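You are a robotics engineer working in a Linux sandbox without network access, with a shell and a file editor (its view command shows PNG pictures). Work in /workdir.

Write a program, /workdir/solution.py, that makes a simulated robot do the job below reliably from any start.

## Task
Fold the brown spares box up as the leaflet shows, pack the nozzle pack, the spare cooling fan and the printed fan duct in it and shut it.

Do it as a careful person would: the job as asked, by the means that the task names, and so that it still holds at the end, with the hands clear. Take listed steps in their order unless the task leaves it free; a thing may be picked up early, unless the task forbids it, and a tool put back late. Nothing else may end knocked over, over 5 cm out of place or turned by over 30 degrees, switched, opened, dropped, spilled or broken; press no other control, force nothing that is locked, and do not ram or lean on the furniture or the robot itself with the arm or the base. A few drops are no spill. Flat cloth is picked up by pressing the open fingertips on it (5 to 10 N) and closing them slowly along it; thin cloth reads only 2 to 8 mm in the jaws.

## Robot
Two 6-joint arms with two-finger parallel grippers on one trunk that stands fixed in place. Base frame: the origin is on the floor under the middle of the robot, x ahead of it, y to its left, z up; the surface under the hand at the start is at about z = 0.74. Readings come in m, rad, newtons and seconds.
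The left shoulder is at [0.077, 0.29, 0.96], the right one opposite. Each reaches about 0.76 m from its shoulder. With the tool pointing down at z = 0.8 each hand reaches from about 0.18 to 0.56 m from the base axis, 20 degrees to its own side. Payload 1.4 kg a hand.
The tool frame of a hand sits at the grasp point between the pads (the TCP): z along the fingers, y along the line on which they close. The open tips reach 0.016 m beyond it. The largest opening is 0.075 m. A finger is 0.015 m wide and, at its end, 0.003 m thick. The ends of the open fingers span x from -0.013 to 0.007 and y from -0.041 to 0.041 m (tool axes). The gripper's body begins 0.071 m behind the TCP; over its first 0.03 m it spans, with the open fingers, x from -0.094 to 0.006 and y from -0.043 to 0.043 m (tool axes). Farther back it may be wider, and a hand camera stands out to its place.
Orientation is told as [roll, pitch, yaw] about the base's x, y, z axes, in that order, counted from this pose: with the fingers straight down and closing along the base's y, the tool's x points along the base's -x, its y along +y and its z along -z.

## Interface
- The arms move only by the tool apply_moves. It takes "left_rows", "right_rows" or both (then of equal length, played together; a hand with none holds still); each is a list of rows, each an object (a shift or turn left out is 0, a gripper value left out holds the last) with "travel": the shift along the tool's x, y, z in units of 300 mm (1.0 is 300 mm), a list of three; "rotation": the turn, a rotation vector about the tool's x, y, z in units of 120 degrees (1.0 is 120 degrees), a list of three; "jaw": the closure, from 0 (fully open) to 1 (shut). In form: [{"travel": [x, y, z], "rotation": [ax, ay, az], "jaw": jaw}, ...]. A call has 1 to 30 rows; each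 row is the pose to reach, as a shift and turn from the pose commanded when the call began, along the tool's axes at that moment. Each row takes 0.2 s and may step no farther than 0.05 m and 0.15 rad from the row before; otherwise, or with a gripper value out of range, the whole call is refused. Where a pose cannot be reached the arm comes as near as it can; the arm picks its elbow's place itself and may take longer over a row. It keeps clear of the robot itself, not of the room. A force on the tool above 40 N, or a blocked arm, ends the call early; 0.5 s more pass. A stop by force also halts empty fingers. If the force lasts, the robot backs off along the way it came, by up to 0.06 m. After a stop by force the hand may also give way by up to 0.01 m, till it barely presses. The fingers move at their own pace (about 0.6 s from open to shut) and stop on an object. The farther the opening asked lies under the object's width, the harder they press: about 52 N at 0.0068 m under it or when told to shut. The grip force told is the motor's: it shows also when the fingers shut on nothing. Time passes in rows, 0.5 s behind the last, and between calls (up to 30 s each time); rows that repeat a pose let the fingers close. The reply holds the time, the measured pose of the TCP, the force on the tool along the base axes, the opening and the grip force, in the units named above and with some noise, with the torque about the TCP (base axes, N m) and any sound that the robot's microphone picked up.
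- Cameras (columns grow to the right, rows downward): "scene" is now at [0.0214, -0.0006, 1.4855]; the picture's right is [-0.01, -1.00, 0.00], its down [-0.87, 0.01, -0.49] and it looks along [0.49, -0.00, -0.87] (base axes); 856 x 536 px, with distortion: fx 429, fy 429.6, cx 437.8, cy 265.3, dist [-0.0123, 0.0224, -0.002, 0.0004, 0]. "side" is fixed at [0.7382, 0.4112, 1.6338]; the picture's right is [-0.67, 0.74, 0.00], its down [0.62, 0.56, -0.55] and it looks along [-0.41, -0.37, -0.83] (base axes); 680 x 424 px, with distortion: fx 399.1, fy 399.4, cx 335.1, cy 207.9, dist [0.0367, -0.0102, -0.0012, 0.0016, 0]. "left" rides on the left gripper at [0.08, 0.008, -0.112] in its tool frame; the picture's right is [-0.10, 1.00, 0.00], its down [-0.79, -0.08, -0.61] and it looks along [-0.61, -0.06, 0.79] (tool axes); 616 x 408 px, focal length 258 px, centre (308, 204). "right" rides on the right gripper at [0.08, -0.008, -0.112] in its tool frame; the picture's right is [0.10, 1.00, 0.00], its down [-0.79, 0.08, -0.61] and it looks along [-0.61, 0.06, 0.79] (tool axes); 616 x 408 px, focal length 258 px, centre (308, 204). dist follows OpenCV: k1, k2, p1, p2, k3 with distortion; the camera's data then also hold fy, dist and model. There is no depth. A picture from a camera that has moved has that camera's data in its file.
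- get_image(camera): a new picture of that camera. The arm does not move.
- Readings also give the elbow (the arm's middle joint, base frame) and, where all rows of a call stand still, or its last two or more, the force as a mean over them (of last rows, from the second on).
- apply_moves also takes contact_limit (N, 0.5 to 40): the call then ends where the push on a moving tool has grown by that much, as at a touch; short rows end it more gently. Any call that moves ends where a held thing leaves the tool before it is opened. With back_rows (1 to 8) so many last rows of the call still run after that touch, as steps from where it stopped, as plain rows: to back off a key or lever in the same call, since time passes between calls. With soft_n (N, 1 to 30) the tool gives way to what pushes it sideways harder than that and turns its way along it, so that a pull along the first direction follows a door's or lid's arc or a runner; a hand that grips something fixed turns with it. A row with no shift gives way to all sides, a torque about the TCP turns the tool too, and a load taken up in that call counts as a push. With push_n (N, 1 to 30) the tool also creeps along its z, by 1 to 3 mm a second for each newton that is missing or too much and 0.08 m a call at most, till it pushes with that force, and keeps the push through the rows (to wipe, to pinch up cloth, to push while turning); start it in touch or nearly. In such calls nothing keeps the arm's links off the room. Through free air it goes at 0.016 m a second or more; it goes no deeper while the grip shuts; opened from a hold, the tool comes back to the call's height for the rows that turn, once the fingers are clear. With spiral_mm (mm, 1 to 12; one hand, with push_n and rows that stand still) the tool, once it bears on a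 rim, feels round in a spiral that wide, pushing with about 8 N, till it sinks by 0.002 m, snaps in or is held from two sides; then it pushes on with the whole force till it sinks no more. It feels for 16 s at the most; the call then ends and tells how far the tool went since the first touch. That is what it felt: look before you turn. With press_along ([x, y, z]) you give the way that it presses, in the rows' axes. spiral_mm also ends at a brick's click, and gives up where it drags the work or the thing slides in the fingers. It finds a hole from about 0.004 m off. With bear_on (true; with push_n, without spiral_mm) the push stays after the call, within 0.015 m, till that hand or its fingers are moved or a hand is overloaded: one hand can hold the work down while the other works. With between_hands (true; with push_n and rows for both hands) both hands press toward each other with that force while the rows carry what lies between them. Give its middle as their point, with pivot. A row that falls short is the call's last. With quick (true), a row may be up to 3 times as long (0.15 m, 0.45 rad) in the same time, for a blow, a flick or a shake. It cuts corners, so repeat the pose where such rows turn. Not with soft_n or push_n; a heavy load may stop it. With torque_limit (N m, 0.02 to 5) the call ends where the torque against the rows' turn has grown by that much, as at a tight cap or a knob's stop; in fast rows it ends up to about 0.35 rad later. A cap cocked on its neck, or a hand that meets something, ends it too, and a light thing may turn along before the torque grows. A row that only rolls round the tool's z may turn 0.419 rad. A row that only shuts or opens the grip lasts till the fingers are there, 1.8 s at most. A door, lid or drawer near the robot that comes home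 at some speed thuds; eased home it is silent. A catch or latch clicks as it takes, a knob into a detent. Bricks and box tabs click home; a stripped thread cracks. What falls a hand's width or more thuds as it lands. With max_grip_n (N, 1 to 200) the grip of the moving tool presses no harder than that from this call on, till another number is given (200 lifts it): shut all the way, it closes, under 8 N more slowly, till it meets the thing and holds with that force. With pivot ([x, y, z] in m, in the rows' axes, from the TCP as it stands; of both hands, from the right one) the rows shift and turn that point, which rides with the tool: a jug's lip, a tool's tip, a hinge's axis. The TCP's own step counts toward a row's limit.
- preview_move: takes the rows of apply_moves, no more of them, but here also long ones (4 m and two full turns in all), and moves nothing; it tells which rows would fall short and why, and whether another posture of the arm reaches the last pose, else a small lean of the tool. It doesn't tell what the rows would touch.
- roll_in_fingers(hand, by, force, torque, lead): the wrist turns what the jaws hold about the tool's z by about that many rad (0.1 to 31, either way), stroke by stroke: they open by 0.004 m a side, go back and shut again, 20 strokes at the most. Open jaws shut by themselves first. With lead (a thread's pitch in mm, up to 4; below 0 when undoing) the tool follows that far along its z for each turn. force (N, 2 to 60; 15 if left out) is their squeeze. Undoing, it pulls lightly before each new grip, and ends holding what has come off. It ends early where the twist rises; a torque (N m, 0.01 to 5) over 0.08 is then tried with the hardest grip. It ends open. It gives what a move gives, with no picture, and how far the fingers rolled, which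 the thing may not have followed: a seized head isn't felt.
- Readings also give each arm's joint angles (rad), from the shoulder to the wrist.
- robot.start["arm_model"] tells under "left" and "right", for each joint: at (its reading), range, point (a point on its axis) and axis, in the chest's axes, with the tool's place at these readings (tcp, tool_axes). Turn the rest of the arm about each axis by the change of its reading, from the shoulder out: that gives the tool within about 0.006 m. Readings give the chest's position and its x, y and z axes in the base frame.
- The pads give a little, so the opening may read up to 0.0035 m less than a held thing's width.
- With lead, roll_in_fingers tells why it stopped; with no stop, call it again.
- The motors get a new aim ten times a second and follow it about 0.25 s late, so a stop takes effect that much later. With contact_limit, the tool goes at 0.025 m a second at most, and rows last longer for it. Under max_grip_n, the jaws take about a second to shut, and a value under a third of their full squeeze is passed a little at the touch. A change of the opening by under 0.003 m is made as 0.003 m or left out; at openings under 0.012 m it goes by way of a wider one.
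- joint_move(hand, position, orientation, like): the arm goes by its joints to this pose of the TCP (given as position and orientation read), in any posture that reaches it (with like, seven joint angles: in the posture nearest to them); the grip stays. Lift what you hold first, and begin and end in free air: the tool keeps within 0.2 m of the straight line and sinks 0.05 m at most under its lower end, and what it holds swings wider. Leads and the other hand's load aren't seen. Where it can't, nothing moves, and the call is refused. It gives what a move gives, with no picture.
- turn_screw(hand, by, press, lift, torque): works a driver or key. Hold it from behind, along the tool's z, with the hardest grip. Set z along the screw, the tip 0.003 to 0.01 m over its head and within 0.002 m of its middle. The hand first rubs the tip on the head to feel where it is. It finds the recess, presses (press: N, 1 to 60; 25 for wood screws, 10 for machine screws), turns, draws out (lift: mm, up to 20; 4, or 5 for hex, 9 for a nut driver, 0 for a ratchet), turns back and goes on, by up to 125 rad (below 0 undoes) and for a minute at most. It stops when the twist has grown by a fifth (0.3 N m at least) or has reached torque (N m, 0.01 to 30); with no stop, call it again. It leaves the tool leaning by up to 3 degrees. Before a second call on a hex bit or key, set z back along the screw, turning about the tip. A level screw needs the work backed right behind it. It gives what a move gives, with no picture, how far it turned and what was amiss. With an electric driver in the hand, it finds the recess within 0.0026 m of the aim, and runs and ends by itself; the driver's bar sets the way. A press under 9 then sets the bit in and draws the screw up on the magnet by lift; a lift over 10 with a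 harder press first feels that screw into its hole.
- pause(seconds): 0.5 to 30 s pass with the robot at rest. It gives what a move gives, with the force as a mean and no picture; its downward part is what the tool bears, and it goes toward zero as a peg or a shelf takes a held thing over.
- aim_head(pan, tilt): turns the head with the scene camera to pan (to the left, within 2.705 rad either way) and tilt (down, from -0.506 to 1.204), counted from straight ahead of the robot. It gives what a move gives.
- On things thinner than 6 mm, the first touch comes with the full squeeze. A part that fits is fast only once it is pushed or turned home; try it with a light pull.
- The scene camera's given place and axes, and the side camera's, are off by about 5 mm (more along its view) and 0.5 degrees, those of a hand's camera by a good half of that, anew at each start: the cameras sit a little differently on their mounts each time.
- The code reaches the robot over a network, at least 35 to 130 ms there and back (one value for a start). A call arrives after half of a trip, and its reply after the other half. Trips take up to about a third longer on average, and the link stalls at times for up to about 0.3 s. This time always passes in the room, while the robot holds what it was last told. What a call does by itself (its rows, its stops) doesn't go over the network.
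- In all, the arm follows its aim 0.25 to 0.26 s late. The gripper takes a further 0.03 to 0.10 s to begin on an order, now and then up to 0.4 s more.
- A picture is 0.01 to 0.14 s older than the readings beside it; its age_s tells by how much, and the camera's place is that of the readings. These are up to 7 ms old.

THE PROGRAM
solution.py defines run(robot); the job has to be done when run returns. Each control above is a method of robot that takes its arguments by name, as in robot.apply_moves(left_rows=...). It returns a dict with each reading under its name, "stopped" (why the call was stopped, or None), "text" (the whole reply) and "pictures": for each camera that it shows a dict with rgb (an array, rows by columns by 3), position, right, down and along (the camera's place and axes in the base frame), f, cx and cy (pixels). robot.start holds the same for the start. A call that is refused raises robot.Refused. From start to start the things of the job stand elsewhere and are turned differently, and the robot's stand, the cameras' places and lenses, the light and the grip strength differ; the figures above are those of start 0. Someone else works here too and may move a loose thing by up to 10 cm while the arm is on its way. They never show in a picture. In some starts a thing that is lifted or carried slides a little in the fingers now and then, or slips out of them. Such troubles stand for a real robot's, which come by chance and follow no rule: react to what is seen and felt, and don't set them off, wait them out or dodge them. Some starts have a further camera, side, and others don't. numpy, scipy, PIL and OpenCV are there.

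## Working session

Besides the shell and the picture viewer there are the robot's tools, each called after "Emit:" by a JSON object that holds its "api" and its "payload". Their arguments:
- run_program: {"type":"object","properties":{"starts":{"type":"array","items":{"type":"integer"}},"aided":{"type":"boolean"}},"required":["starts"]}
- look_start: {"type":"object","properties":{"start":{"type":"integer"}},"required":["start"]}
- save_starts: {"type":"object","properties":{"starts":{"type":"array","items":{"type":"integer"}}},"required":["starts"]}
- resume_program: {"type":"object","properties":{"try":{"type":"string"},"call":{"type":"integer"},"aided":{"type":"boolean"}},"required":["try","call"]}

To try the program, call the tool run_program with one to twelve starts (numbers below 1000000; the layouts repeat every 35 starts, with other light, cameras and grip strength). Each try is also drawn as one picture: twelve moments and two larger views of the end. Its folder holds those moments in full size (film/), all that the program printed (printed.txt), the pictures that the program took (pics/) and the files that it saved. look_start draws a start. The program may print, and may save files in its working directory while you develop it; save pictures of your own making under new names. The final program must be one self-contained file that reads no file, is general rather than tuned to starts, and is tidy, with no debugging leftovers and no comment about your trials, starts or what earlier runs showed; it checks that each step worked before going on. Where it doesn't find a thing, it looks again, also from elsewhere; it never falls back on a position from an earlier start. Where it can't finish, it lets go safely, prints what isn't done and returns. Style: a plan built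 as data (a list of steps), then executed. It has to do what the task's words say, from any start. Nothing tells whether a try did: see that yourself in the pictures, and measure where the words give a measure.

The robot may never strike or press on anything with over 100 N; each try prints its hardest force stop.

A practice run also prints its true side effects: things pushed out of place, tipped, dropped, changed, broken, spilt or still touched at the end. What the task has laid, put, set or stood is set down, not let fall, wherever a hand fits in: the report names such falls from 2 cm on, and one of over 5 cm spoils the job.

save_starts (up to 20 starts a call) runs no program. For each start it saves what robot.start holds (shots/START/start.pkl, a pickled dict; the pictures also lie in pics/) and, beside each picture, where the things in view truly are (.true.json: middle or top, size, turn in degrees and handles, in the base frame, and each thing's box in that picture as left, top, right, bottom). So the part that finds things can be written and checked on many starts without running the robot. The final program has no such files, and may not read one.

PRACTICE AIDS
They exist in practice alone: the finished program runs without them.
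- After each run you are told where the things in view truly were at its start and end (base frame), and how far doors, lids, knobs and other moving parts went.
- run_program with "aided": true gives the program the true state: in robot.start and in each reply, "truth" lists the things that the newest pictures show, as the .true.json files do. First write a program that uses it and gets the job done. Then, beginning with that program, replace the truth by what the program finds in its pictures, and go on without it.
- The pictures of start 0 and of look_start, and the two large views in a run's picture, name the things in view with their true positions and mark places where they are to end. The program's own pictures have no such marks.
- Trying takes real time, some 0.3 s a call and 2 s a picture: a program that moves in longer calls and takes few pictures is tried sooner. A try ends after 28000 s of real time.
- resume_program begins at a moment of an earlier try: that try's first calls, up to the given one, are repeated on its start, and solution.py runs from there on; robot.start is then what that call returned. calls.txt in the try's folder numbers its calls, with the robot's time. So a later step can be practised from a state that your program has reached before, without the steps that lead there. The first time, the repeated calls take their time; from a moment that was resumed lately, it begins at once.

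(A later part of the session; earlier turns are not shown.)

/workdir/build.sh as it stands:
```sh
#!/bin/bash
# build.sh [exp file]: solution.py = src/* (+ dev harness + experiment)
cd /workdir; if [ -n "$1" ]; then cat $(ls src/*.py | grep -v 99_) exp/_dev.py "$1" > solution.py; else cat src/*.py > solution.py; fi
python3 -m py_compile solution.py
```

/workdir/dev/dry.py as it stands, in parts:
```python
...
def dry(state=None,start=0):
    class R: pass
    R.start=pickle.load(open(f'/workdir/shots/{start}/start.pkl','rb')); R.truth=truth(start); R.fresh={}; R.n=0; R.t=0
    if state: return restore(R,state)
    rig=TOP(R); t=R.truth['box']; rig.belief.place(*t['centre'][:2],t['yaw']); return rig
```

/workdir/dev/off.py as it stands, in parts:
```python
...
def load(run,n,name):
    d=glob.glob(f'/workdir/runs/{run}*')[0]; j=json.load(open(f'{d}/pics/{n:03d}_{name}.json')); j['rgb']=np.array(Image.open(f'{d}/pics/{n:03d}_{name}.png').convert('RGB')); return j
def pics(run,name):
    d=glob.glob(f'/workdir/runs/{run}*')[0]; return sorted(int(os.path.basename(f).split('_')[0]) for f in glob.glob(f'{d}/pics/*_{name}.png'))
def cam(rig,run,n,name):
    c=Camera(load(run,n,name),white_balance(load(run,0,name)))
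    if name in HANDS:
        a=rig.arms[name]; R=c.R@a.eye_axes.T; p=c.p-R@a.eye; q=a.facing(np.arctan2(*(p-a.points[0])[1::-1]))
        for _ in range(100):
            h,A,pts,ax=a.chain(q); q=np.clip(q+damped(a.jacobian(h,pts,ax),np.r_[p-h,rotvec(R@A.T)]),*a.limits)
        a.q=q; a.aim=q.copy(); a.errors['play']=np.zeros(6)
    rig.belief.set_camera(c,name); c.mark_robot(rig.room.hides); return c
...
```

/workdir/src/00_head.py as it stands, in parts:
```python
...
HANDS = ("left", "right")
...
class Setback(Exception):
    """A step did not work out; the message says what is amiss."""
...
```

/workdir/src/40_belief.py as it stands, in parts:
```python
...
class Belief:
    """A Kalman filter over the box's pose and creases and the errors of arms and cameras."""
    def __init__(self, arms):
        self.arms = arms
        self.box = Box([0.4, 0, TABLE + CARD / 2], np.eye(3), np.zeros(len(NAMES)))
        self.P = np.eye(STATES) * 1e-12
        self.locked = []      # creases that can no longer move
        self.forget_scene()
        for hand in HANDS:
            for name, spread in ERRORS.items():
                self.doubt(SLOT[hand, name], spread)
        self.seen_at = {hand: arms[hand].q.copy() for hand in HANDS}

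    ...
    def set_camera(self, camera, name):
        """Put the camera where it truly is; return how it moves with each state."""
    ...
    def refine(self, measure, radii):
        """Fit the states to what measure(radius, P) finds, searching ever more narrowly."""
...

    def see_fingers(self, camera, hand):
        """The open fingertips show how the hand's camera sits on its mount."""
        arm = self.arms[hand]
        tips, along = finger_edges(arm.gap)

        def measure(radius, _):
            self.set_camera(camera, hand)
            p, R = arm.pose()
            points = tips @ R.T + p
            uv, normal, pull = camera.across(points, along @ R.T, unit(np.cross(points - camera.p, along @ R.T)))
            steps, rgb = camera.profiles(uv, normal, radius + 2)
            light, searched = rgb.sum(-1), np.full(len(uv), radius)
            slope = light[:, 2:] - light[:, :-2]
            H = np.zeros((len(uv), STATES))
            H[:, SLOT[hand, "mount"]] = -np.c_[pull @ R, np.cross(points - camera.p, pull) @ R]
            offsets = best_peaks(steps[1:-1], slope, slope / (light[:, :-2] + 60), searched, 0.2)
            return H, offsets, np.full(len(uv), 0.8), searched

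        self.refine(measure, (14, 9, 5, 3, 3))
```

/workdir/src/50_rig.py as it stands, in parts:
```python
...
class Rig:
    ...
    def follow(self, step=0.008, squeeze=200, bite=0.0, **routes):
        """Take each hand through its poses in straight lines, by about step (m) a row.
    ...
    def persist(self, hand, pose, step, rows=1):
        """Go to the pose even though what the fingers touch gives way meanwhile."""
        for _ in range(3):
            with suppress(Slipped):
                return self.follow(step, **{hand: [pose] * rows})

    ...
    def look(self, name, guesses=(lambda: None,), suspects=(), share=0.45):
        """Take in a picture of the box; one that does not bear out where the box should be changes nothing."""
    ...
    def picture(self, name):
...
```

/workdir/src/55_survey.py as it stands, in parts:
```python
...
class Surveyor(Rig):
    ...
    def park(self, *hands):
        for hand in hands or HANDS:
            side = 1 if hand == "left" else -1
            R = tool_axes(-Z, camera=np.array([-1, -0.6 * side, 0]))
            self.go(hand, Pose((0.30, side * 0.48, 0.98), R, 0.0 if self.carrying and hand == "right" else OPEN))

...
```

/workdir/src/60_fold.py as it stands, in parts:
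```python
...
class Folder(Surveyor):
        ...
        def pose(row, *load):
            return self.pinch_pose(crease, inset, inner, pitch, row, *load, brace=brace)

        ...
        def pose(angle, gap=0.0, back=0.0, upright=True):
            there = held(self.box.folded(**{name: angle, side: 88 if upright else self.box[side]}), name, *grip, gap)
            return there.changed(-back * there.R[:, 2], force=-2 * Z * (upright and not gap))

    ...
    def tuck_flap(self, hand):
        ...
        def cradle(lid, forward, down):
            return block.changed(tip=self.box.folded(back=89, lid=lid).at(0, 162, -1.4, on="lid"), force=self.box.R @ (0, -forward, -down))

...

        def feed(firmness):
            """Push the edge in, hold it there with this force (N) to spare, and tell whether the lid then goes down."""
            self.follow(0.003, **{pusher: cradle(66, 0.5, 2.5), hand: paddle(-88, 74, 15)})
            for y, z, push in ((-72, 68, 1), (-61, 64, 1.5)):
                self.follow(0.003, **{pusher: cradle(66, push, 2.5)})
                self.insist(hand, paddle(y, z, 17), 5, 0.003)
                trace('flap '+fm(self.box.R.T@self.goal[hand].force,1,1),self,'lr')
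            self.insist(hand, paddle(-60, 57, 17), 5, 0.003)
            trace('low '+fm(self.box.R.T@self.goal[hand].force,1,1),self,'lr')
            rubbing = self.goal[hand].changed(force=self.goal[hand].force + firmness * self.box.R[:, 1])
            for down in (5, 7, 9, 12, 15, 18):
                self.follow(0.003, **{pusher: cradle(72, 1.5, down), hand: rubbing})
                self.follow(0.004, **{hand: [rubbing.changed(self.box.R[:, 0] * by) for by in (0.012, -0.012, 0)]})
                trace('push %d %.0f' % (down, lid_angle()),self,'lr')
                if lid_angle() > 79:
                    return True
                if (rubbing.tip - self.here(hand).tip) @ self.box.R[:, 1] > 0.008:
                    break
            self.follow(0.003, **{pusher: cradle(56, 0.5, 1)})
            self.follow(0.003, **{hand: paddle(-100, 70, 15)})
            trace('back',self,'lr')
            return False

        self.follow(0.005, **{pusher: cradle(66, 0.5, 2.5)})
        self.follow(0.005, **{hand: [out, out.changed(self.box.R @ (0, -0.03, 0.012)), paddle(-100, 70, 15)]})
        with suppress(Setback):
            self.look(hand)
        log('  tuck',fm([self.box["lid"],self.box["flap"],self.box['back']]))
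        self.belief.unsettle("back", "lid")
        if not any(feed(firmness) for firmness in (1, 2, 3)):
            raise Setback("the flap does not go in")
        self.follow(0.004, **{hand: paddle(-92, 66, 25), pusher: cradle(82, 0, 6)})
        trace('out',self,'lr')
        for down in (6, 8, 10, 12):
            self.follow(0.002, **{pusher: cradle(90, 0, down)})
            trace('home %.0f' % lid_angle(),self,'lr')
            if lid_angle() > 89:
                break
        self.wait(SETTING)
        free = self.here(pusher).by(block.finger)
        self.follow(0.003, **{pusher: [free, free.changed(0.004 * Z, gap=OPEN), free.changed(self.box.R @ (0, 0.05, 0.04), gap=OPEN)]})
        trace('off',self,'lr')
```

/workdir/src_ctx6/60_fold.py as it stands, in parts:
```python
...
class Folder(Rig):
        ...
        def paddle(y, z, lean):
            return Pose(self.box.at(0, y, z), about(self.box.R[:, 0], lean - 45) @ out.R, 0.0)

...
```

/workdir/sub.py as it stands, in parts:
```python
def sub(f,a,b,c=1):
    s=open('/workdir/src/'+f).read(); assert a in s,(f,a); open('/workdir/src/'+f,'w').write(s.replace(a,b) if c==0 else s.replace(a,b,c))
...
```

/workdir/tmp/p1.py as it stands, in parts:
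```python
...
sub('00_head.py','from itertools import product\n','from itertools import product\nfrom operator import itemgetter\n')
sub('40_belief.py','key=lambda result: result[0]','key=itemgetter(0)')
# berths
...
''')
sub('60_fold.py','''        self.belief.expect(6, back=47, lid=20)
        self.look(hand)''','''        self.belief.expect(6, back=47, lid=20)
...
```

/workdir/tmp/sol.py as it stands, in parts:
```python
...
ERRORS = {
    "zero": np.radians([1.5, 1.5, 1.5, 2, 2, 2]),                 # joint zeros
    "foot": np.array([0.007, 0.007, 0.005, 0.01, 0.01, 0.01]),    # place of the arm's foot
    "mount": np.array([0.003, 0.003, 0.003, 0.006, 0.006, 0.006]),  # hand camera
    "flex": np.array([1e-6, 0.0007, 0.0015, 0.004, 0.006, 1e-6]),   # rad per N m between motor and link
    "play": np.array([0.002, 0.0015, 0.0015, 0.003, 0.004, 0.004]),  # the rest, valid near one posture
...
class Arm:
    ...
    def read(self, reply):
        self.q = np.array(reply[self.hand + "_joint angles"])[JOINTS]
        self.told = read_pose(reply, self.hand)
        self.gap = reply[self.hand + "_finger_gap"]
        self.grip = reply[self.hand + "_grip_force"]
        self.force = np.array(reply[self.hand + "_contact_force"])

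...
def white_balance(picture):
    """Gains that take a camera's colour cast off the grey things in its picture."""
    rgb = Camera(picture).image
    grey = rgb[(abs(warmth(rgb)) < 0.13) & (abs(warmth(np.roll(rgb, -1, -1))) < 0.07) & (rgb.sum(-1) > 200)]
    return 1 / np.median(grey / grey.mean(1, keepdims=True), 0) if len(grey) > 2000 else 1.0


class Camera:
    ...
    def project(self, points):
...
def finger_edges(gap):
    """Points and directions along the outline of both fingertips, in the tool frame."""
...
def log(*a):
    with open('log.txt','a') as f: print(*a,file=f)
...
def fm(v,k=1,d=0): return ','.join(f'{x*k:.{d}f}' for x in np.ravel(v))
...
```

```bash
cd /workdir && cat dev/dry.py | head -70; grep -n "FINGER_LINE" src/*.py | head -3; cat > tmp/f1.py <<'E'
import sys; sys.path.insert(0,'/workdir/dev')
from off import *
import pickle
ims=[]
for run in ['082_start56','082_start55','082_start58']:
  for m in (0,2,6,14,18,22):
    d=pickle.load(open(f'runs/{run}/mark_{m}.pkl','rb'))
    print(run,m,' | '.join(h[0]+' mount '+','.join('%.1f'%x for x in d['arms'][h]['errors']['mount']*1e3)+' zero '+','.join('%.1f'%x for x in np.degrees(d['arms'][h]['errors']['zero']))+' foot '+','.join('%.0f'%x for x in d['arms'][h]['errors']['foot']*1e3) for h in HANDS))
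run='082_start56'
for m,n in ((0,0),(22,pics(run,'right')[12])):
    rig=dry(f'{run}:{m}')
    for h in ('right',):
        c=cam(rig,run,n,h); a=rig.arms[h]; p,R=a.pose(); tips,_=finger_edges(0.075 if n==0 else 0.0)
        im=c.image.astype(np.uint8)[...,::-1].copy(); im=cv2.resize(im,None,fx=3,fy=3,interpolation=cv2.INTER_CUBIC)
        uv=c.project(tips@R.T+p)
        for u,v in uv: cv2.circle(im,(int((u+.5)*3-.5),int((v+.5)*3-.5)),2,(0,255,0),-1)
        ims.append(im[450:1000,550:1350])
cv2.imwrite('tmp/a.png',np.hstack(ims))
E
python3 tmp/f1.py
```

```text
"""dry run: kinematics only. usage: from dry import *; rig=dry('028:R') or dry(start=5)"""
import sys,pickle,json,glob,shutil,os,time
shutil.copy('/workdir/solution.py','/workdir/tmp/sol.py'); sys.path.insert(0,'/workdir/tmp')
import sol
from sol import *
def _play(self,paths,**k):
    for h,p in paths.items():
        a=self.arms[h]; a.rows(self.paced(h,p)); a.q=a.wanted.copy(); a.aim=a.q.copy(); a.gap=max(p[-1][1],0.03 if getattr(self,'carrying',None) else 0.002); a.told=a.chain(a.q)[:2]
Rig.play=_play; Rig.look=lambda s,n,g=(lambda:None,),suspects=():g[0](); Rig.wait=lambda s,t:None
sol.cheat=lambda *a:None; sol.log=lambda *a:print(*a); sol.trace=lambda *a:None; sol.snap=lambda *a:None; sol.mark=lambda *a:None; sol.show=lambda *a:None
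def truth(s):
    T={}
    for f in glob.glob(f'/workdir/shots/{s}/pics/*.true.json'):
        d=json.load(open(f))
        for t in (d if isinstance(d,list) else d.get('things',d)):
            n=TRUTH.get(t['name'].replace('brown spares box','').strip())
            if n: T[n]=t
    return T
def dry(state=None,start=0):
    class R: pass
    R.start=pickle.load(open(f'/workdir/shots/{start}/start.pkl','rb')); R.truth=truth(start); R.fresh={}; R.n=0; R.t=0
    if state: return restore(R,state)
    rig=TOP(R); t=R.truth['box']; rig.belief.place(*t['centre'][:2],t['yaw']); return rig
src/30_vision.py:142:FINGER_LINE = np.array([(7, 6.6, -8), (7, 2.7, 15), (6.6, 0, 15.7), (-5, 0, 16), (-14, 0, 6)]) / 1000
src/30_vision.py:149:        line = (FINGER_LINE + Y * gap / 2) * [1, side, 1]
082_start56 0 l mount 2.0,0.6,0.5,0.2,0.6,0.1 zero 0.0,0.0,0.0,0.0,0.0,0.0 foot 0,0,0,0,0,0 | r mount 6.4,-2.2,-7.2,0.3,0.3,1.7 zero 0.0,0.0,0.0,0.0,0.0,0.0 foot 0,0,0,0,0,0
082_start56 2 l mount 2.5,1.4,0.8,5.2,-3.8,1.7 zero 0.8,-0.5,0.7,-4.5,0.7,1.9 foot -7,-2,2,-6,-9,-2 | r mount 6.4,-2.2,-7.2,0.3,0.3,1.7 zero 0.0,0.0,0.0,0.0,0.0,0.0 foot 0,0,0,0,0,0
082_start56 6 l mount 2.4,1.6,0.9,6.2,-3.4,2.2 zero 0.9,-0.4,0.8,-4.4,0.5,1.8 foot -9,-1,3,-3,-10,-3 | r mount 5.1,-1.9,-7.2,6.6,4.6,-5.5 zero 0.3,1.0,-1.5,2.5,2.2,-1.0 foot 11,-1,-5,-1,1,-2
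082_start56 14 l mount 2.3,1.5,1.0,5.3,-3.8,3.1 zero 1.2,0.1,0.5,-4.3,0.4,1.7 foot -6,-0,3,-3,-14,-3 | r mount 5.0,-2.5,-6.4,6.7,-0.2,-13.4 zero -2.3,1.7,-1.8,2.4,1.3,-0.7 foot 4,2,-2,-2,-16,21
082_start56 18 l mount 2.2,1.4,1.0,5.1,-3.8,2.1 zero 1.3,0.3,0.3,-4.3,0.4,1.7 foot -7,-0,3,-4,-14,-3 | r mount 4.9,-2.8,-6.1,5.1,-0.9,-15.0 zero -2.2,1.3,-1.8,2.5,1.3,-0.5 foot 5,1,-3,-6,-17,21
082_start56 22 l mount 2.3,1.4,1.0,5.0,-4.2,1.9 zero 1.3,0.3,0.3,-4.2,0.4,1.7 foot -6,-0,3,-4,-15,-3 | r mount 4.9,-2.8,-6.2,5.3,-1.0,-15.3 zero -2.2,1.2,-1.6,2.6,1.4,-0.5 foot 6,1,-3,-6,-17,21
082_start55 0 l mount -2.3,1.0,1.1,-3.7,-0.9,3.9 zero 0.0,0.0,0.0,0.0,0.0,0.0 foot 0,0,0,0,0,0 | r mount -0.8,0.6,4.1,-0.7,0.4,2.4 zero 0.0,0.0,0.0,0.0,0.0,0.0 foot 0,0,0,0,0,0
082_start55 2 l mount -2.7,1.3,0.9,-2.1,1.7,5.2 zero 0.2,-0.0,0.4,2.1,0.9,-0.6 foot 16,-2,-0,2,-7,-1 | r mount -0.8,0.6,4.1,-0.7,0.4,2.4 zero 0.0,0.0,0.0,0.0,0.0,0.0 foot 0,0,0,0,0,0
082_start55 6 l mount -2.6,1.5,0.9,-0.9,1.2,6.5 zero -0.1,-0.1,0.4,2.4,0.9,-0.6 foot 18,-3,-0,3,-7,-0 | r mount -1.1,1.0,3.8,1.6,3.3,3.4 zero 0.7,-0.9,0.0,-4.4,1.5,1.3 foot -9,-1,-0,0,-6,1
082_start55 14 l mount -2.9,1.0,1.1,-4.0,2.2,4.5 zero 0.0,-0.3,0.3,2.8,0.7,-0.7 foot 17,-2,-1,3,-5,-1 | r mount -1.2,0.9,4.1,0.9,2.6,4.2 zero 0.8,-1.7,0.7,-4.7,1.7,1.3 foot -8,-1,1,3,-3,1
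082_start55 18 l mount -3.1,0.9,1.4,-3.8,2.3,3.5 zero -0.0,-0.3,0.3,2.8,0.7,-0.8 foot 17,-2,-1,3,-5,-1 | r mount -1.0,1.1,4.1,1.9,1.6,4.2 zero 0.7,-1.4,0.3,-4.6,1.5,1.3 foot -8,-1,2,2,-4,1
082_start55 22 l mount -2.9,0.8,1.3,-4.2,1.5,3.1 zero -0.0,-0.3,0.2,2.8,0.6,-0.8 foot 17,-2,-2,4,-5,-1 | r mount -1.0,1.0,4.1,1.6,1.6,4.4 zero 0.7,-1.4,0.3,-4.5,1.5,1.3 foot -8,-1,2,2,-5,1
082_start58 0 l mount 5.2,-0.1,-1.9,-0.4,0.8,0.8 zero 0.0,0.0,0.0,0.0,0.0,0.0 foot 0,0,0,0,0,0 | r mount -1.0,3.7,-3.2,-4.1,-2.6,1.3 zero 0.0,0.0,0.0,0.0,0.0,0.0 foot 0,0,0,0,0,0
082_start58 2 l mount 5.0,-0.5,-1.9,-3.1,1.6,0.4 zero -0.5,-0.6,0.8,-4.7,-0.4,-2.5 foot -17,-4,3,-1,-4,1 | r mount -1.0,3.7,-3.2,-4.1,-2.6,1.3 zero 0.0,0.0,0.0,0.0,0.0,0.0 foot 0,0,0,0,0,0
082_start58 6 l mount 4.8,-0.5,-1.7,-3.6,1.4,1.9 zero -0.4,-0.2,0.3,-4.3,-0.1,-2.4 foot -17,-3,3,-3,-4,1 | r mount -1.3,3.1,-3.4,-7.5,0.1,-0.9 zero 0.1,-0.2,0.3,0.2,-0.1,-2.7 foot 3,-2,1,-4,-7,0
082_start58 14 l mount 4.6,-0.5,-1.5,-4.6,1.1,2.7 zero -0.3,0.4,-0.3,-3.8,-0.2,-2.4 foot -19,-3,2,-2,-11,1 | r mount -1.0,2.6,-3.2,-10.2,-2.5,-2.3 zero 0.1,0.1,0.3,0.3,-0.3,-2.4 foot 5,-1,2,-4,-14,1
082_start58 18 l mount 4.5,-0.6,-1.5,-4.5,1.2,2.1 zero -0.2,0.3,-0.4,-3.8,-0.2,-2.4 foot -19,-3,2,-2,-9,1 | r mount -1.0,2.5,-3.2,-10.5,-3.1,-2.7 zero 0.1,-0.1,0.1,0.4,-0.3,-2.3 foot 5,-1,1,-6,-15,1
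082_start58 22 l mount 4.6,-0.5,-1.4,-4.1,0.7,2.6 zero -0.2,0.4,-0.3,-3.8,-0.2,-2.3 foot -19,-3,2,-2,-10,1 | r mount -0.9,2.6,-3.2,-10.3,-3.3,-2.5 zero 0.1,-0.1,0.1,0.5,-0.3,-2.4 foot 5,-1,1,-6,-15,1
```

View /workdir/tmp/a.png

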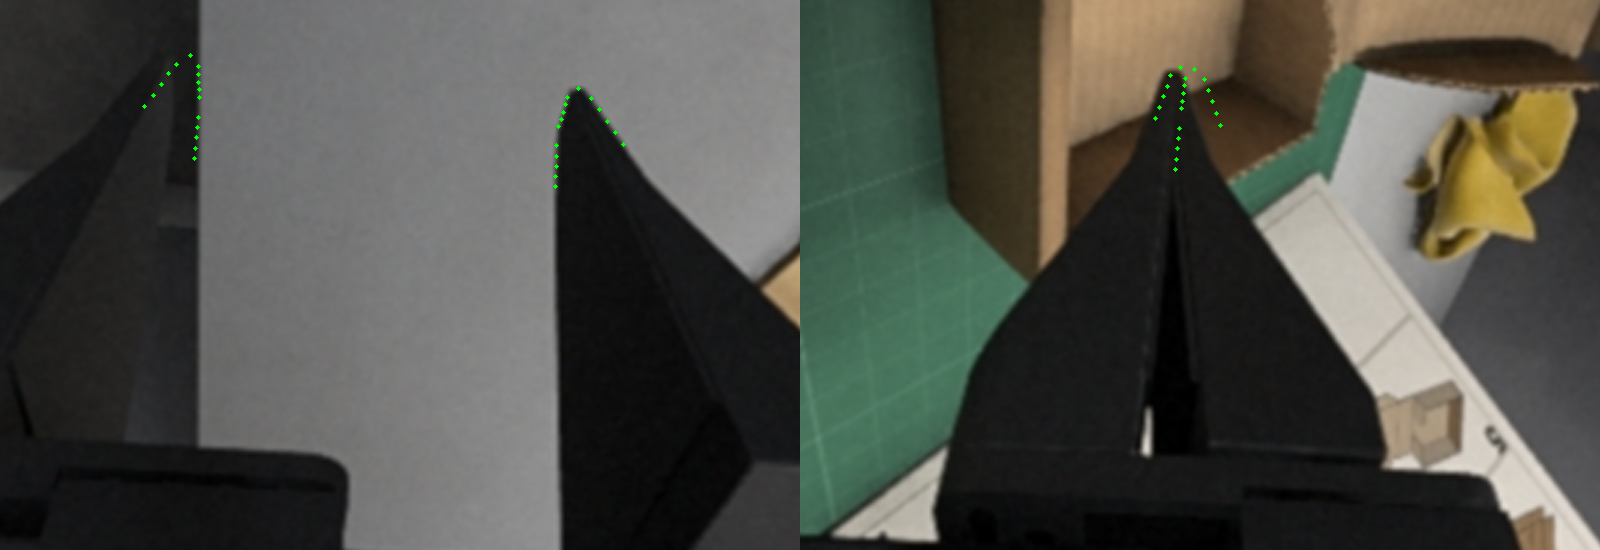

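```bash
cd /workdir && sed -n 60,165p src/55_survey.py; sed -n 1,75p src/30_vision.py
```

```text
        if fit > 0.4:
            self.belief.place(foot[0], foot[1], yaw)
        return fit > 0.4

    def find_surroundings(self, camera):
        view = TopView(camera, (0.5, 0.0, TABLE), (0.4, 0.65), 0.004, self.room.hides)
        mat = view.points[view.shows_mat()]
        self.table_edge = (np.percentile(mat[:, 0], 1) if len(mat) > 500 else self.box.p[0] - 0.1) - 0.017
        contrast, leaflet = find_leaflet(camera, self.box.p, self.room.hides)
        view.seen &= self.box.distance(view.points) > 0.008
        fit, foot, yaw = view.find(view.warmth > 0.13, [BOARD], range(0, 180, 3), 0.012,
                                   view.points[..., 0] > self.table_edge)
        log('  room',f'{contrast:.3f}',fm(leaflet,1,3),f'board {fit:.2f}',fm(foot,1e3),yaw,f'edge {self.table_edge:.3f}')
        self.room.blocks.update(leaflet=leaflet_block(*leaflet), board=block_round(BOARD, foot, yaw))
        return contrast > 0.04 and fit > 0.45

    def ground(self, place):
        """The point of the board or else the table under this place."""
        on_board = block_distance(np.r_[place[:2], TABLE + 0.004], *self.room.blocks["board"]) < 0
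        return np.r_[place[:2], TABLE + BOARD[:, 2].max() * on_board]

    def hides_spares(self, eye, points):
        share = np.minimum(self.box.cast(eye, points)[1], 1)
        return self.room.hides(eye, points) | (eye[2] + share * (points[:, 2] - eye[2]) > TABLE + 0.03)

    def match_spare(self, name, camera, middle, reach, pitch, yaws):
        view = TopView(camera, middle, reach, pitch, self.hides_spares)
        return view.find(view.shows(name), [SPARES[name]], yaws, 0.008, view.points[..., 0] > self.table_edge)

    def find_spare(self, name, camera, near=None, reach=0.3, pitch=0.002):
        near = self.room.blocks["board"][0] if near is None else near
        fit, foot, yaw = self.match_spare(name, camera, self.ground(near), reach, pitch, range(0, ALIKE[name], 4))
        log('  spare',name,f'{fit:.2f}',fm(foot,1e3),yaw)
        if fit > 0.45:
            self.note_spare(name, self.ground(foot), yaw)
        return fit > 0.45

    def range_spare(self, name, camera):
        """Correct the place of a spare by its size in the picture; returns how much higher it seems than it is."""
        (foot, yaw), matches = self.spares[name], []
        for rise in np.arange(-0.016, 0.021, 0.004):
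            middle = foot + (camera.p - foot) * rise / (camera.p - foot)[2]
            fit, place, turned = self.match_spare(name, camera, middle, 0.1, 0.001, yaw + np.arange(-8, 9, 4))
            matches.append((fit - 100 * rise ** 2, rise, place, turned))
        log('  range',fm([m[0] for m in matches],100),fm(max(matches)[2],1e3),max(matches)[3])
        _, rise, place, turned = max(matches)
        self.note_spare(name, place - rise * Z, turned)
        return rise

    def note_spare(self, name, foot, yaw):
        self.spares[name], self.room.blocks[name] = (foot, yaw), block_round(SPARES[name], foot, yaw)

    def survey(self):
        self.park()
        self.search("box", self.find_box)
        self.look("scene")
        self.search("leaflet, the board or a spare", lambda camera: self.find_surroundings(camera)
                    and all([self.find_spare(name, camera) for name in SPARES]))

    def view(self, hand="left"):
        """Bring a hand's camera to where it overlooks the whole box."""
        middle = self.box.at(0, 70, 0)
        toward = unit((middle - self.arms[hand].points[0]) * (1, 1, 0))
        poses = [Pose(middle + height * Z - back * toward, about(Z, np.degrees(np.arcsin(toward[1]))) @ about(Y, pitch) @ DOWN)
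                 for back in (0.06, 0.12, 0.18, 0.24) for height, pitch in ((0.25, 0), (0.22, 0), (0.19, 0), (0.2, -15))]
        self.go(hand, max(poses, key=lambda pose: min(self.ease(hand, [pose], ()), 0.12)))

    def guesses(self, choices):
        """A guess for each choice of angles; the roll cannot stand unless its tabs have clicked."""
        return [partial(self.belief.expect, 2 if choice in (ROLL, SHUT) else 7, **choice)
                for choice in choices if choice != ROLL or "click" in self.heard]

    def refind_box(self):
        """Find the box anew after something unforeseen, with the angles of the creases that were being bent."""
        self.search("box", self.find_box)
        self.belief.loosen(0, 0, 5)
        self.belief.distrust_arms()
        self.view()
        self.look("left", self.guesses(self.unsure()))
        self.look("left", suspects=NAMES[1:])
        self.park("left")

    def calibrate(self, hand):
        """Look at the blank from several sides, which shows how this arm's readings err."""
        side = 1 if hand == "left" else -1
        middle = self.box.at(*BLANK_MIDDLE) + (0.03 if hand == "left" else -0.13) * Y
        views = [((0, 0, 0.15), 0, 0, -15), ((0, 0.06, 0.09), 30, 25, -10), ((0.02, -0.08, 0.07), -30, -25, -10),
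                 ((-0.03, 0, 0.06), -80, 0, -20), ((0, 0.04, 0.05), -20, -25, -25), ((-0.05, 0.05, 0.07), -50, 15, -30)]
        seen = 0
        for shift, yaw, roll, pitch in views:
            R = about(Z, side * yaw) @ about(X, side * roll) @ about(Y, pitch) @ DOWN
            for nearer in (0, 0.05, 0.1):
                pose = Pose(middle + np.array(shift) * (1, side, 1), R)
                pose = pose.changed(nearer * unit((self.arms[hand].points[0] - middle) * (1, 1, 0)))
                if self.ease(hand, [pose]) > 0.1:
                    self.go(hand, pose)
                    self.look(hand)
                    seen += 1
                    break
        self.park(hand)
        if seen < 3:
            raise Setback(f"the {hand} arm does not reach the box")


# ---------------------------------------------------------------- pictures

CELL = 8              # pixels to a cell of the grid that tells where the robot shows


def warmth(rgb):
    """About 0.22 on card, 0 on grey things and below that on the mat, in light and shade alike."""
    return (2 * rgb[..., 0] - rgb[..., 1] - rgb[..., 2]) / (rgb.sum(-1) + 20)


def white_balance(picture):
    """Gains that take a camera's colour cast off the grey things in its picture."""
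    rgb = Camera(picture).image
    grey = rgb[(abs(warmth(rgb)) < 0.13) & (abs(warmth(np.roll(rgb, -1, -1))) < 0.07) & (rgb.sum(-1) > 200)]
    return 1 / np.median(grey / grey.mean(1, keepdims=True), 0) if len(grey) > 2000 else 1.0


class Camera:
    def __init__(self, picture, gains=1.0):
        self.p = np.array(picture["position"], float)
        self.R = squared_up([picture["right"], picture["down"], picture["along"]])
        self.told = self.p, self.R
        self.f = np.array([picture["f"], picture.get("fy", picture["f"])])
        self.centre = np.array([picture["cx"], picture["cy"]]) - 0.5
        self.dist = np.array(picture.get("dist", np.zeros(5)), float)
        self.image = cv2.GaussianBlur(np.float32(picture["rgb"] * np.ones(3) * gains), (0, 0), 0.6)
        self.size = np.array(self.image.shape[1::-1])
        self.robot = np.zeros(self.size[::-1] // CELL + 1, np.uint8)

    def project(self, points):
        local = (points - self.p) @ self.R
        depth = np.maximum(local[..., 2], 1e-3)
        x, y = local[..., 0] / depth, local[..., 1] / depth
        k1, k2, p1, p2, k3 = self.dist
        r2 = np.minimum(x * x + y * y, 3)
        swell = 1 + k1 * r2 + k2 * r2 ** 2 + k3 * r2 ** 3
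        return np.stack([x * swell + 2 * p1 * x * y + p2 * (r2 + 2 * x * x),
                         y * swell + p1 * (r2 + 2 * y * y) + 2 * p2 * x * y], -1) * self.f + self.centre

    def sees(self, points, border=4):
        uv = self.project(points)
        ahead = (points - self.p) @ self.R[:, 2] > np.maximum(0.03, 0.45 * norm(points - self.p))
        return ahead & (uv > border).all(-1) & (uv < self.size - 1 - border).all(-1)

    def rays(self, uv):
        matrix = np.array([[self.f[0], 0, self.centre[0]], [0, self.f[1], self.centre[1]], [0, 0, 1]])
        flat = cv2.undistortPoints(np.array(uv, float).reshape(-1, 1, 2), matrix, self.dist).reshape(-1, 2)
        return np.c_[flat, np.ones(len(flat))] @ self.R.T

    def mark_robot(self, hidden):
        cells = np.moveaxis(np.indices(self.robot.shape)[::-1], 0, -1)
        covered = hidden(self.p, self.p + self.rays((cells + 0.5) * CELL)).reshape(self.robot.shape)
        self.robot = cv2.dilate(covered.astype(np.uint8), np.ones((5, 5), np.uint8))

    def shows_robot(self, uv):
        cells = np.clip(uv, 0, self.size - 1).astype(int) // CELL
        return self.robot[cells[..., 1], cells[..., 0]] > 0

    def colours(self, uv):
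        uv = uv.astype(np.float32)
        return cv2.remap(self.image, uv[..., 0], uv[..., 1], cv2.INTER_LINEAR, borderMode=cv2.BORDER_REPLICATE)

    def across(self, points, along, out):
        """For edge points: pixel, outward normal in the picture, and pixels outward per metre moved."""
        uv = self.project(points)
        tangent = self.project(points + along * 0.001) - uv
        normal = unit(np.stack([tangent[:, 1], -tangent[:, 0]], 1))
        scale = ((self.project(points + out * 0.001) - uv) * normal).sum(1)[:, None] * 1000
        return uv, normal * np.sign(scale), out * abs(scale)

    def profiles(self, uv, normal, reach):
        steps = np.arange(-reach, reach + 1.0)
        return steps, self.colours(uv[:, None] + normal[:, None] * steps[:, None])
```

```bash
cd /workdir && cp -r src src_ctx13a && cat > tmp/p.py <<'E'
from sub import *
sub('55_survey.py','''        for hand in HANDS:
            self.belief.see_fingers(Camera(robot.start["pictures"][hand]), hand)
''','')
sub('55_survey.py','''        seen = 0
''','''        seen = []
''')
sub('55_survey.py','''                    self.look(hand)
                    seen += 1
                    break
        self.park(hand)
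        if seen < 3:
            raise Setback(f"the {hand} arm does not reach the box")
''','''                    seen.append(self.look(hand))
                    break
        self.park(hand)
        if len(seen) < 3:
            raise Setback(f"the {hand} arm does not reach the box")
        self.belief.see_fingers(seen, hand)
''')
sub('40_belief.py','''    def see_fingers(self, camera, hand):
        """The open fingertips show how the hand's camera sits on its mount."""
        arm = self.arms[hand]
''','''    def see_fingers(self, pictures, hand):
        """The open fingertips show how the hand's camera sits on its mount; they stand out in the pictures' mean."""
        arm, camera = self.arms[hand], pictures[-1]
        camera.image = np.mean([picture.image for picture in pictures], 0)
''')
E
python3 tmp/p.py 2>&1 || PYTHONPATH=. python3 tmp/p.py; ./build.sh exp/e8.py; cat > tmp/f2.py <<'E'
import sys; sys.path.insert(0,'/workdir/dev')
from off import *
import pickle,re
ims=[]
for d in sorted(glob.glob('runs/07[0-9]_*')+glob.glob('runs/082_*')):
    if not os.path.exists(d+'/mark_6.pkl') or not os.path.exists(d+'/mark_0.pkl'): continue
    run=os.path.basename(d); n={m:pickle.load(open(f'{d}/mark_{m}.pkl','rb'))['n'] for m in (0,1,5,6)}
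    o=run
    for h,lo,hi in (('left',0,1),('right',5,6)):
        res=[]
        ps=[p for p in pics(run,h) if p>0]
        ps=ps[:len([l for l in open(d+'/log.txt').read().split(f'== mark {hi} ')[0].split(f'== mark {lo} ')[1].split('\n') if ' look ' in l])]
        for sel in ([0],ps):
            rig=dry(f'{run}:0'); a=rig.arms[h]; a.errors={k:np.zeros(6) for k in ERRORS}; rig.belief=Belief(rig.arms); a.gap=0.075
            cs=[Camera(load(run,k,h),white_balance(load(run,0,h))) for k in sel]
            rig.belief.see_fingers(cs,h); c=cs[-1]; rig.belief.set_camera(c,h)
            res.append(a.errors['mount'].copy()); p,R=a.pose()
            res[-1]=a.eye_axes@(c.R.T@(p+R@(0,0,0.016)-c.p))+a.eye-(0,0,0.016)
        tips,_=finger_edges(0.075); im=c.image.clip(0,255).astype(np.uint8)[...,::-1].copy(); im=cv2.resize(im,None,fx=2,fy=2,interpolation=cv2.INTER_CUBIC)
        for u,v in c.project(tips@R.T+p): cv2.circle(im,(int((u+.5)*2-.5),int((v+.5)*2-.5)),1,(0,255,0),-1)
        ims.append(im[310:430,420:820])
        o+=f' | {h[0]} n{len(ps)} {fm(res[1],1e3,1)} d {fm(res[1]-res[0],1e3,1)}'
    print(o)
ims=ims[-32:]
cv2.imwrite('tmp/a.png',np.vstack([np.hstack(ims[i:i+4]) for i in range(0,len(ims),4)]))
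E
python3 tmp/f2.py
```

```text
Traceback (most recent call last):
  File "/workdir/tmp/f2.py", line 15, in <module>
    cs=[Camera(load(run,k,h),white_balance(load(run,0,h))) for k in sel]
               ~~~~^^^^^^^^^
  File "/workdir/dev/off.py", line 6, in load
    d=glob.glob(f'/workdir/runs/{run}*')[0]; j=json.load(open(f'{d}/pics/{n:03d}_{name}.json')); j['rgb']=np.array(Image.open(f'{d}/pics/{n:03d}_{name}.png').convert('RGB')); return j
                                                         ~~~~^^^^^^^^^^^^^^^^^^^^^^^^^^^^^^^^^
FileNotFoundError: [Errno 2] No such file or directory: '/workdir/runs/070_start12/pics/000_left.json'
```

View /workdir/tmp/a.png

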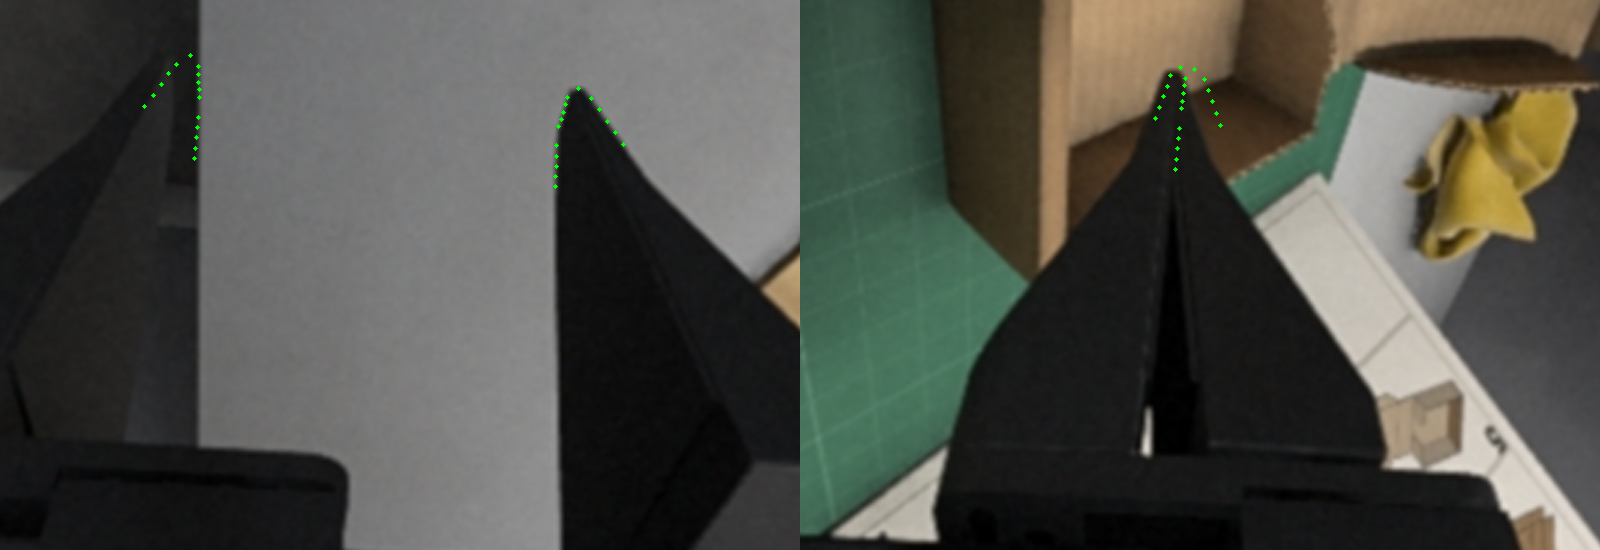

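```bash
cd /workdir && sed -i "s#if not os.path.exists(d+'/mark_6.pkl') or#if not os.path.exists(d+'/pics/000_left.json') or not os.path.exists(d+'/mark_6.pkl') or#" tmp/f2.py && python3 tmp/f2.py
```

```text
079_start36 | l n6 -5.8,1.9,2.0 d -0.0,0.0,0.0 | r n5 1.2,-1.8,-3.9 d -0.0,-0.0,0.0
079_start38 | l n6 1.7,0.8,-3.3 d 0.1,-0.0,-0.0 | r n5 -0.9,3.6,0.3 d 0.0,-0.0,0.0
079_start39 | l n6 -3.8,1.6,3.1 d 0.0,-0.0,-0.0 | r n5 -0.2,-0.2,0.9 d 0.0,0.1,0.2
079_start40 | l n6 -2.1,1.1,-1.9 d 0.0,-0.0,0.0 | r n5 2.6,-0.3,-6.1 d 0.1,-0.1,-0.2
079_start42 | l n6 -0.9,1.0,-6.0 d -0.0,0.0,0.1 | r n5 1.9,-0.8,-4.0 d 0.0,-0.0,0.0
079_start43 | l n6 2.6,1.7,-0.1 d -0.0,-0.0,0.0 | r n5 0.4,0.1,4.3 d 0.0,0.0,-0.2
082_start45 | l n6 -1.4,1.7,0.2 d 0.0,-0.0,-0.0 | r n5 -1.3,0.7,1.6 d -0.0,0.0,-0.0
082_start46 | l n6 -2.7,0.7,5.5 d 0.0,-0.0,-0.0 | r n5 0.6,-3.8,-6.4 d 0.2,0.1,-0.4
082_start52 | l n6 0.5,0.3,-3.5 d -0.0,-0.0,-0.0 | r n5 0.2,-2.5,1.1 d 0.0,0.0,0.1
082_start55 | l n6 2.4,-1.1,-1.0 d 0.0,-0.0,0.0 | r n5 0.7,-0.5,-4.0 d -0.1,-0.0,0.1
082_start56 | l n6 -2.2,-0.6,-0.3 d -0.0,0.0,0.1 | r n5 -1.1,-0.9,-1.8 d 5.5,-3.4,-9.1
082_start58 | l n6 -5.2,0.1,1.7 d 0.0,-0.1,-0.2 | r n5 1.4,-4.1,3.5 d 0.0,-0.0,0.1
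```

View /workdir/tmp/a.png

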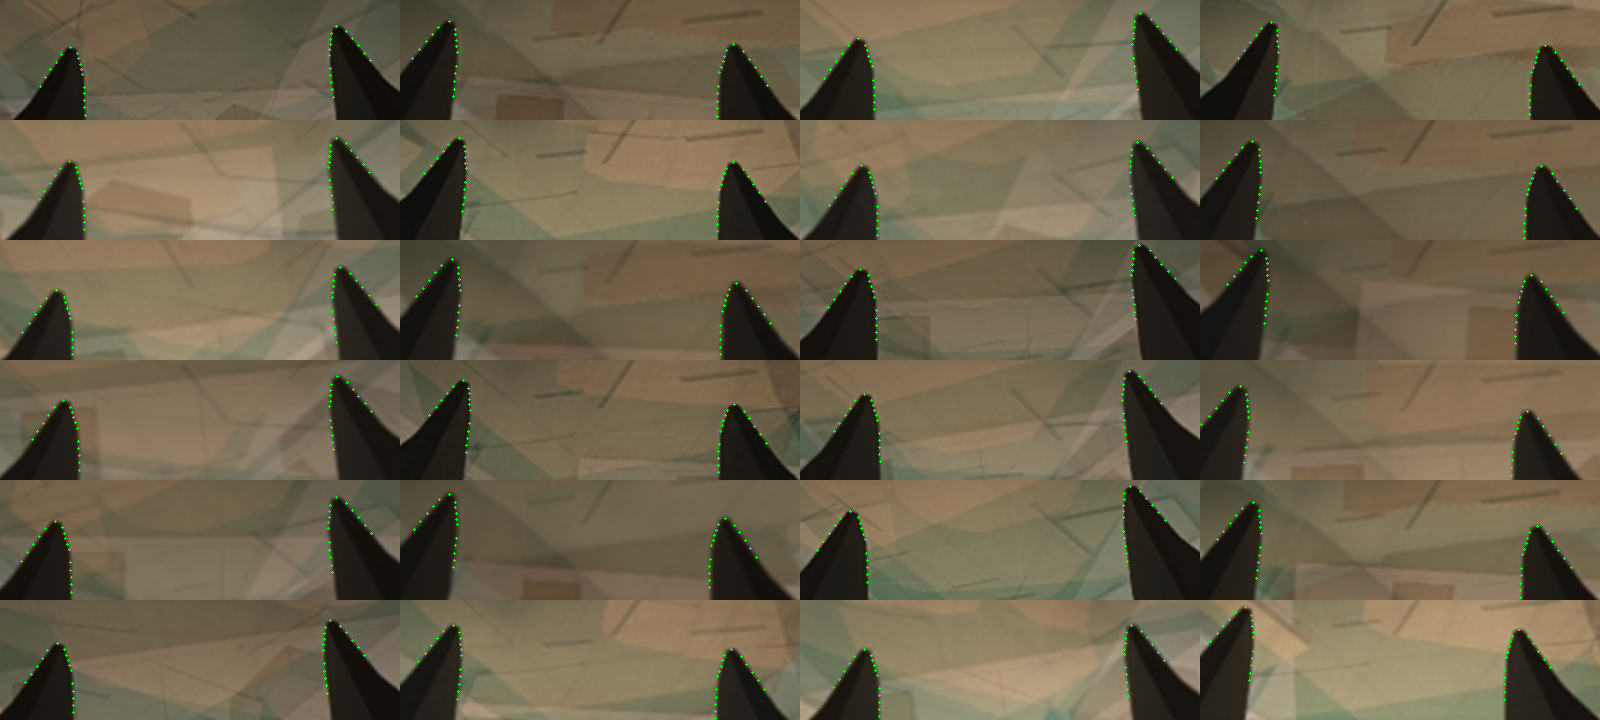

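```bash
cd /workdir && cat > tmp/p.py <<'E'
from sub import *
sub('40_belief.py','self.refine(measure, (14, 9, 5, 3, 3))','self.refine(measure, (20, 14, 9, 5, 3, 3))')
sub('60_fold.py','''        def feed(firmness):
            """Push the edge in, hold it there with this force (N) to spare, and tell whether the lid then goes down."""
''','''        def feed(deeper, firmness):
            """Push the edge in with this depth (mm) and force (N) to spare; returns whether the lid then goes down."""
''')
sub('60_fold.py','((-72, 68, 1), (-61, 64, 1.5))','((-72, 68, 1), (deeper - 61, 64, 1.5))')
sub('60_fold.py','paddle(-60, 57, 17)','paddle(deeper - 60, 57, 17)')
sub('60_fold.py','any(feed(firmness) for firmness in (1, 2, 3))','any(feed(*spare) for spare in ((0, 1), (2.5, 2), (5, 3)))')
sub('60_fold.py','''            self.follow(0.002, **{pusher: cradle(90, 0, down)})
''','''            self.persist(pusher, cradle(90, 0, down), 0.002)
''')
sub('60_fold.py','54) , R','54), R')
E
PYTHONPATH=. python3 tmp/p.py; cat exp/e8.py; ./build.sh exp/e8.py; df -h /workdir | tail -1
```

```text
run=runner(lambda rig:steps(rig))
/dev/vda        252G  3.8G   78G   5% /
```

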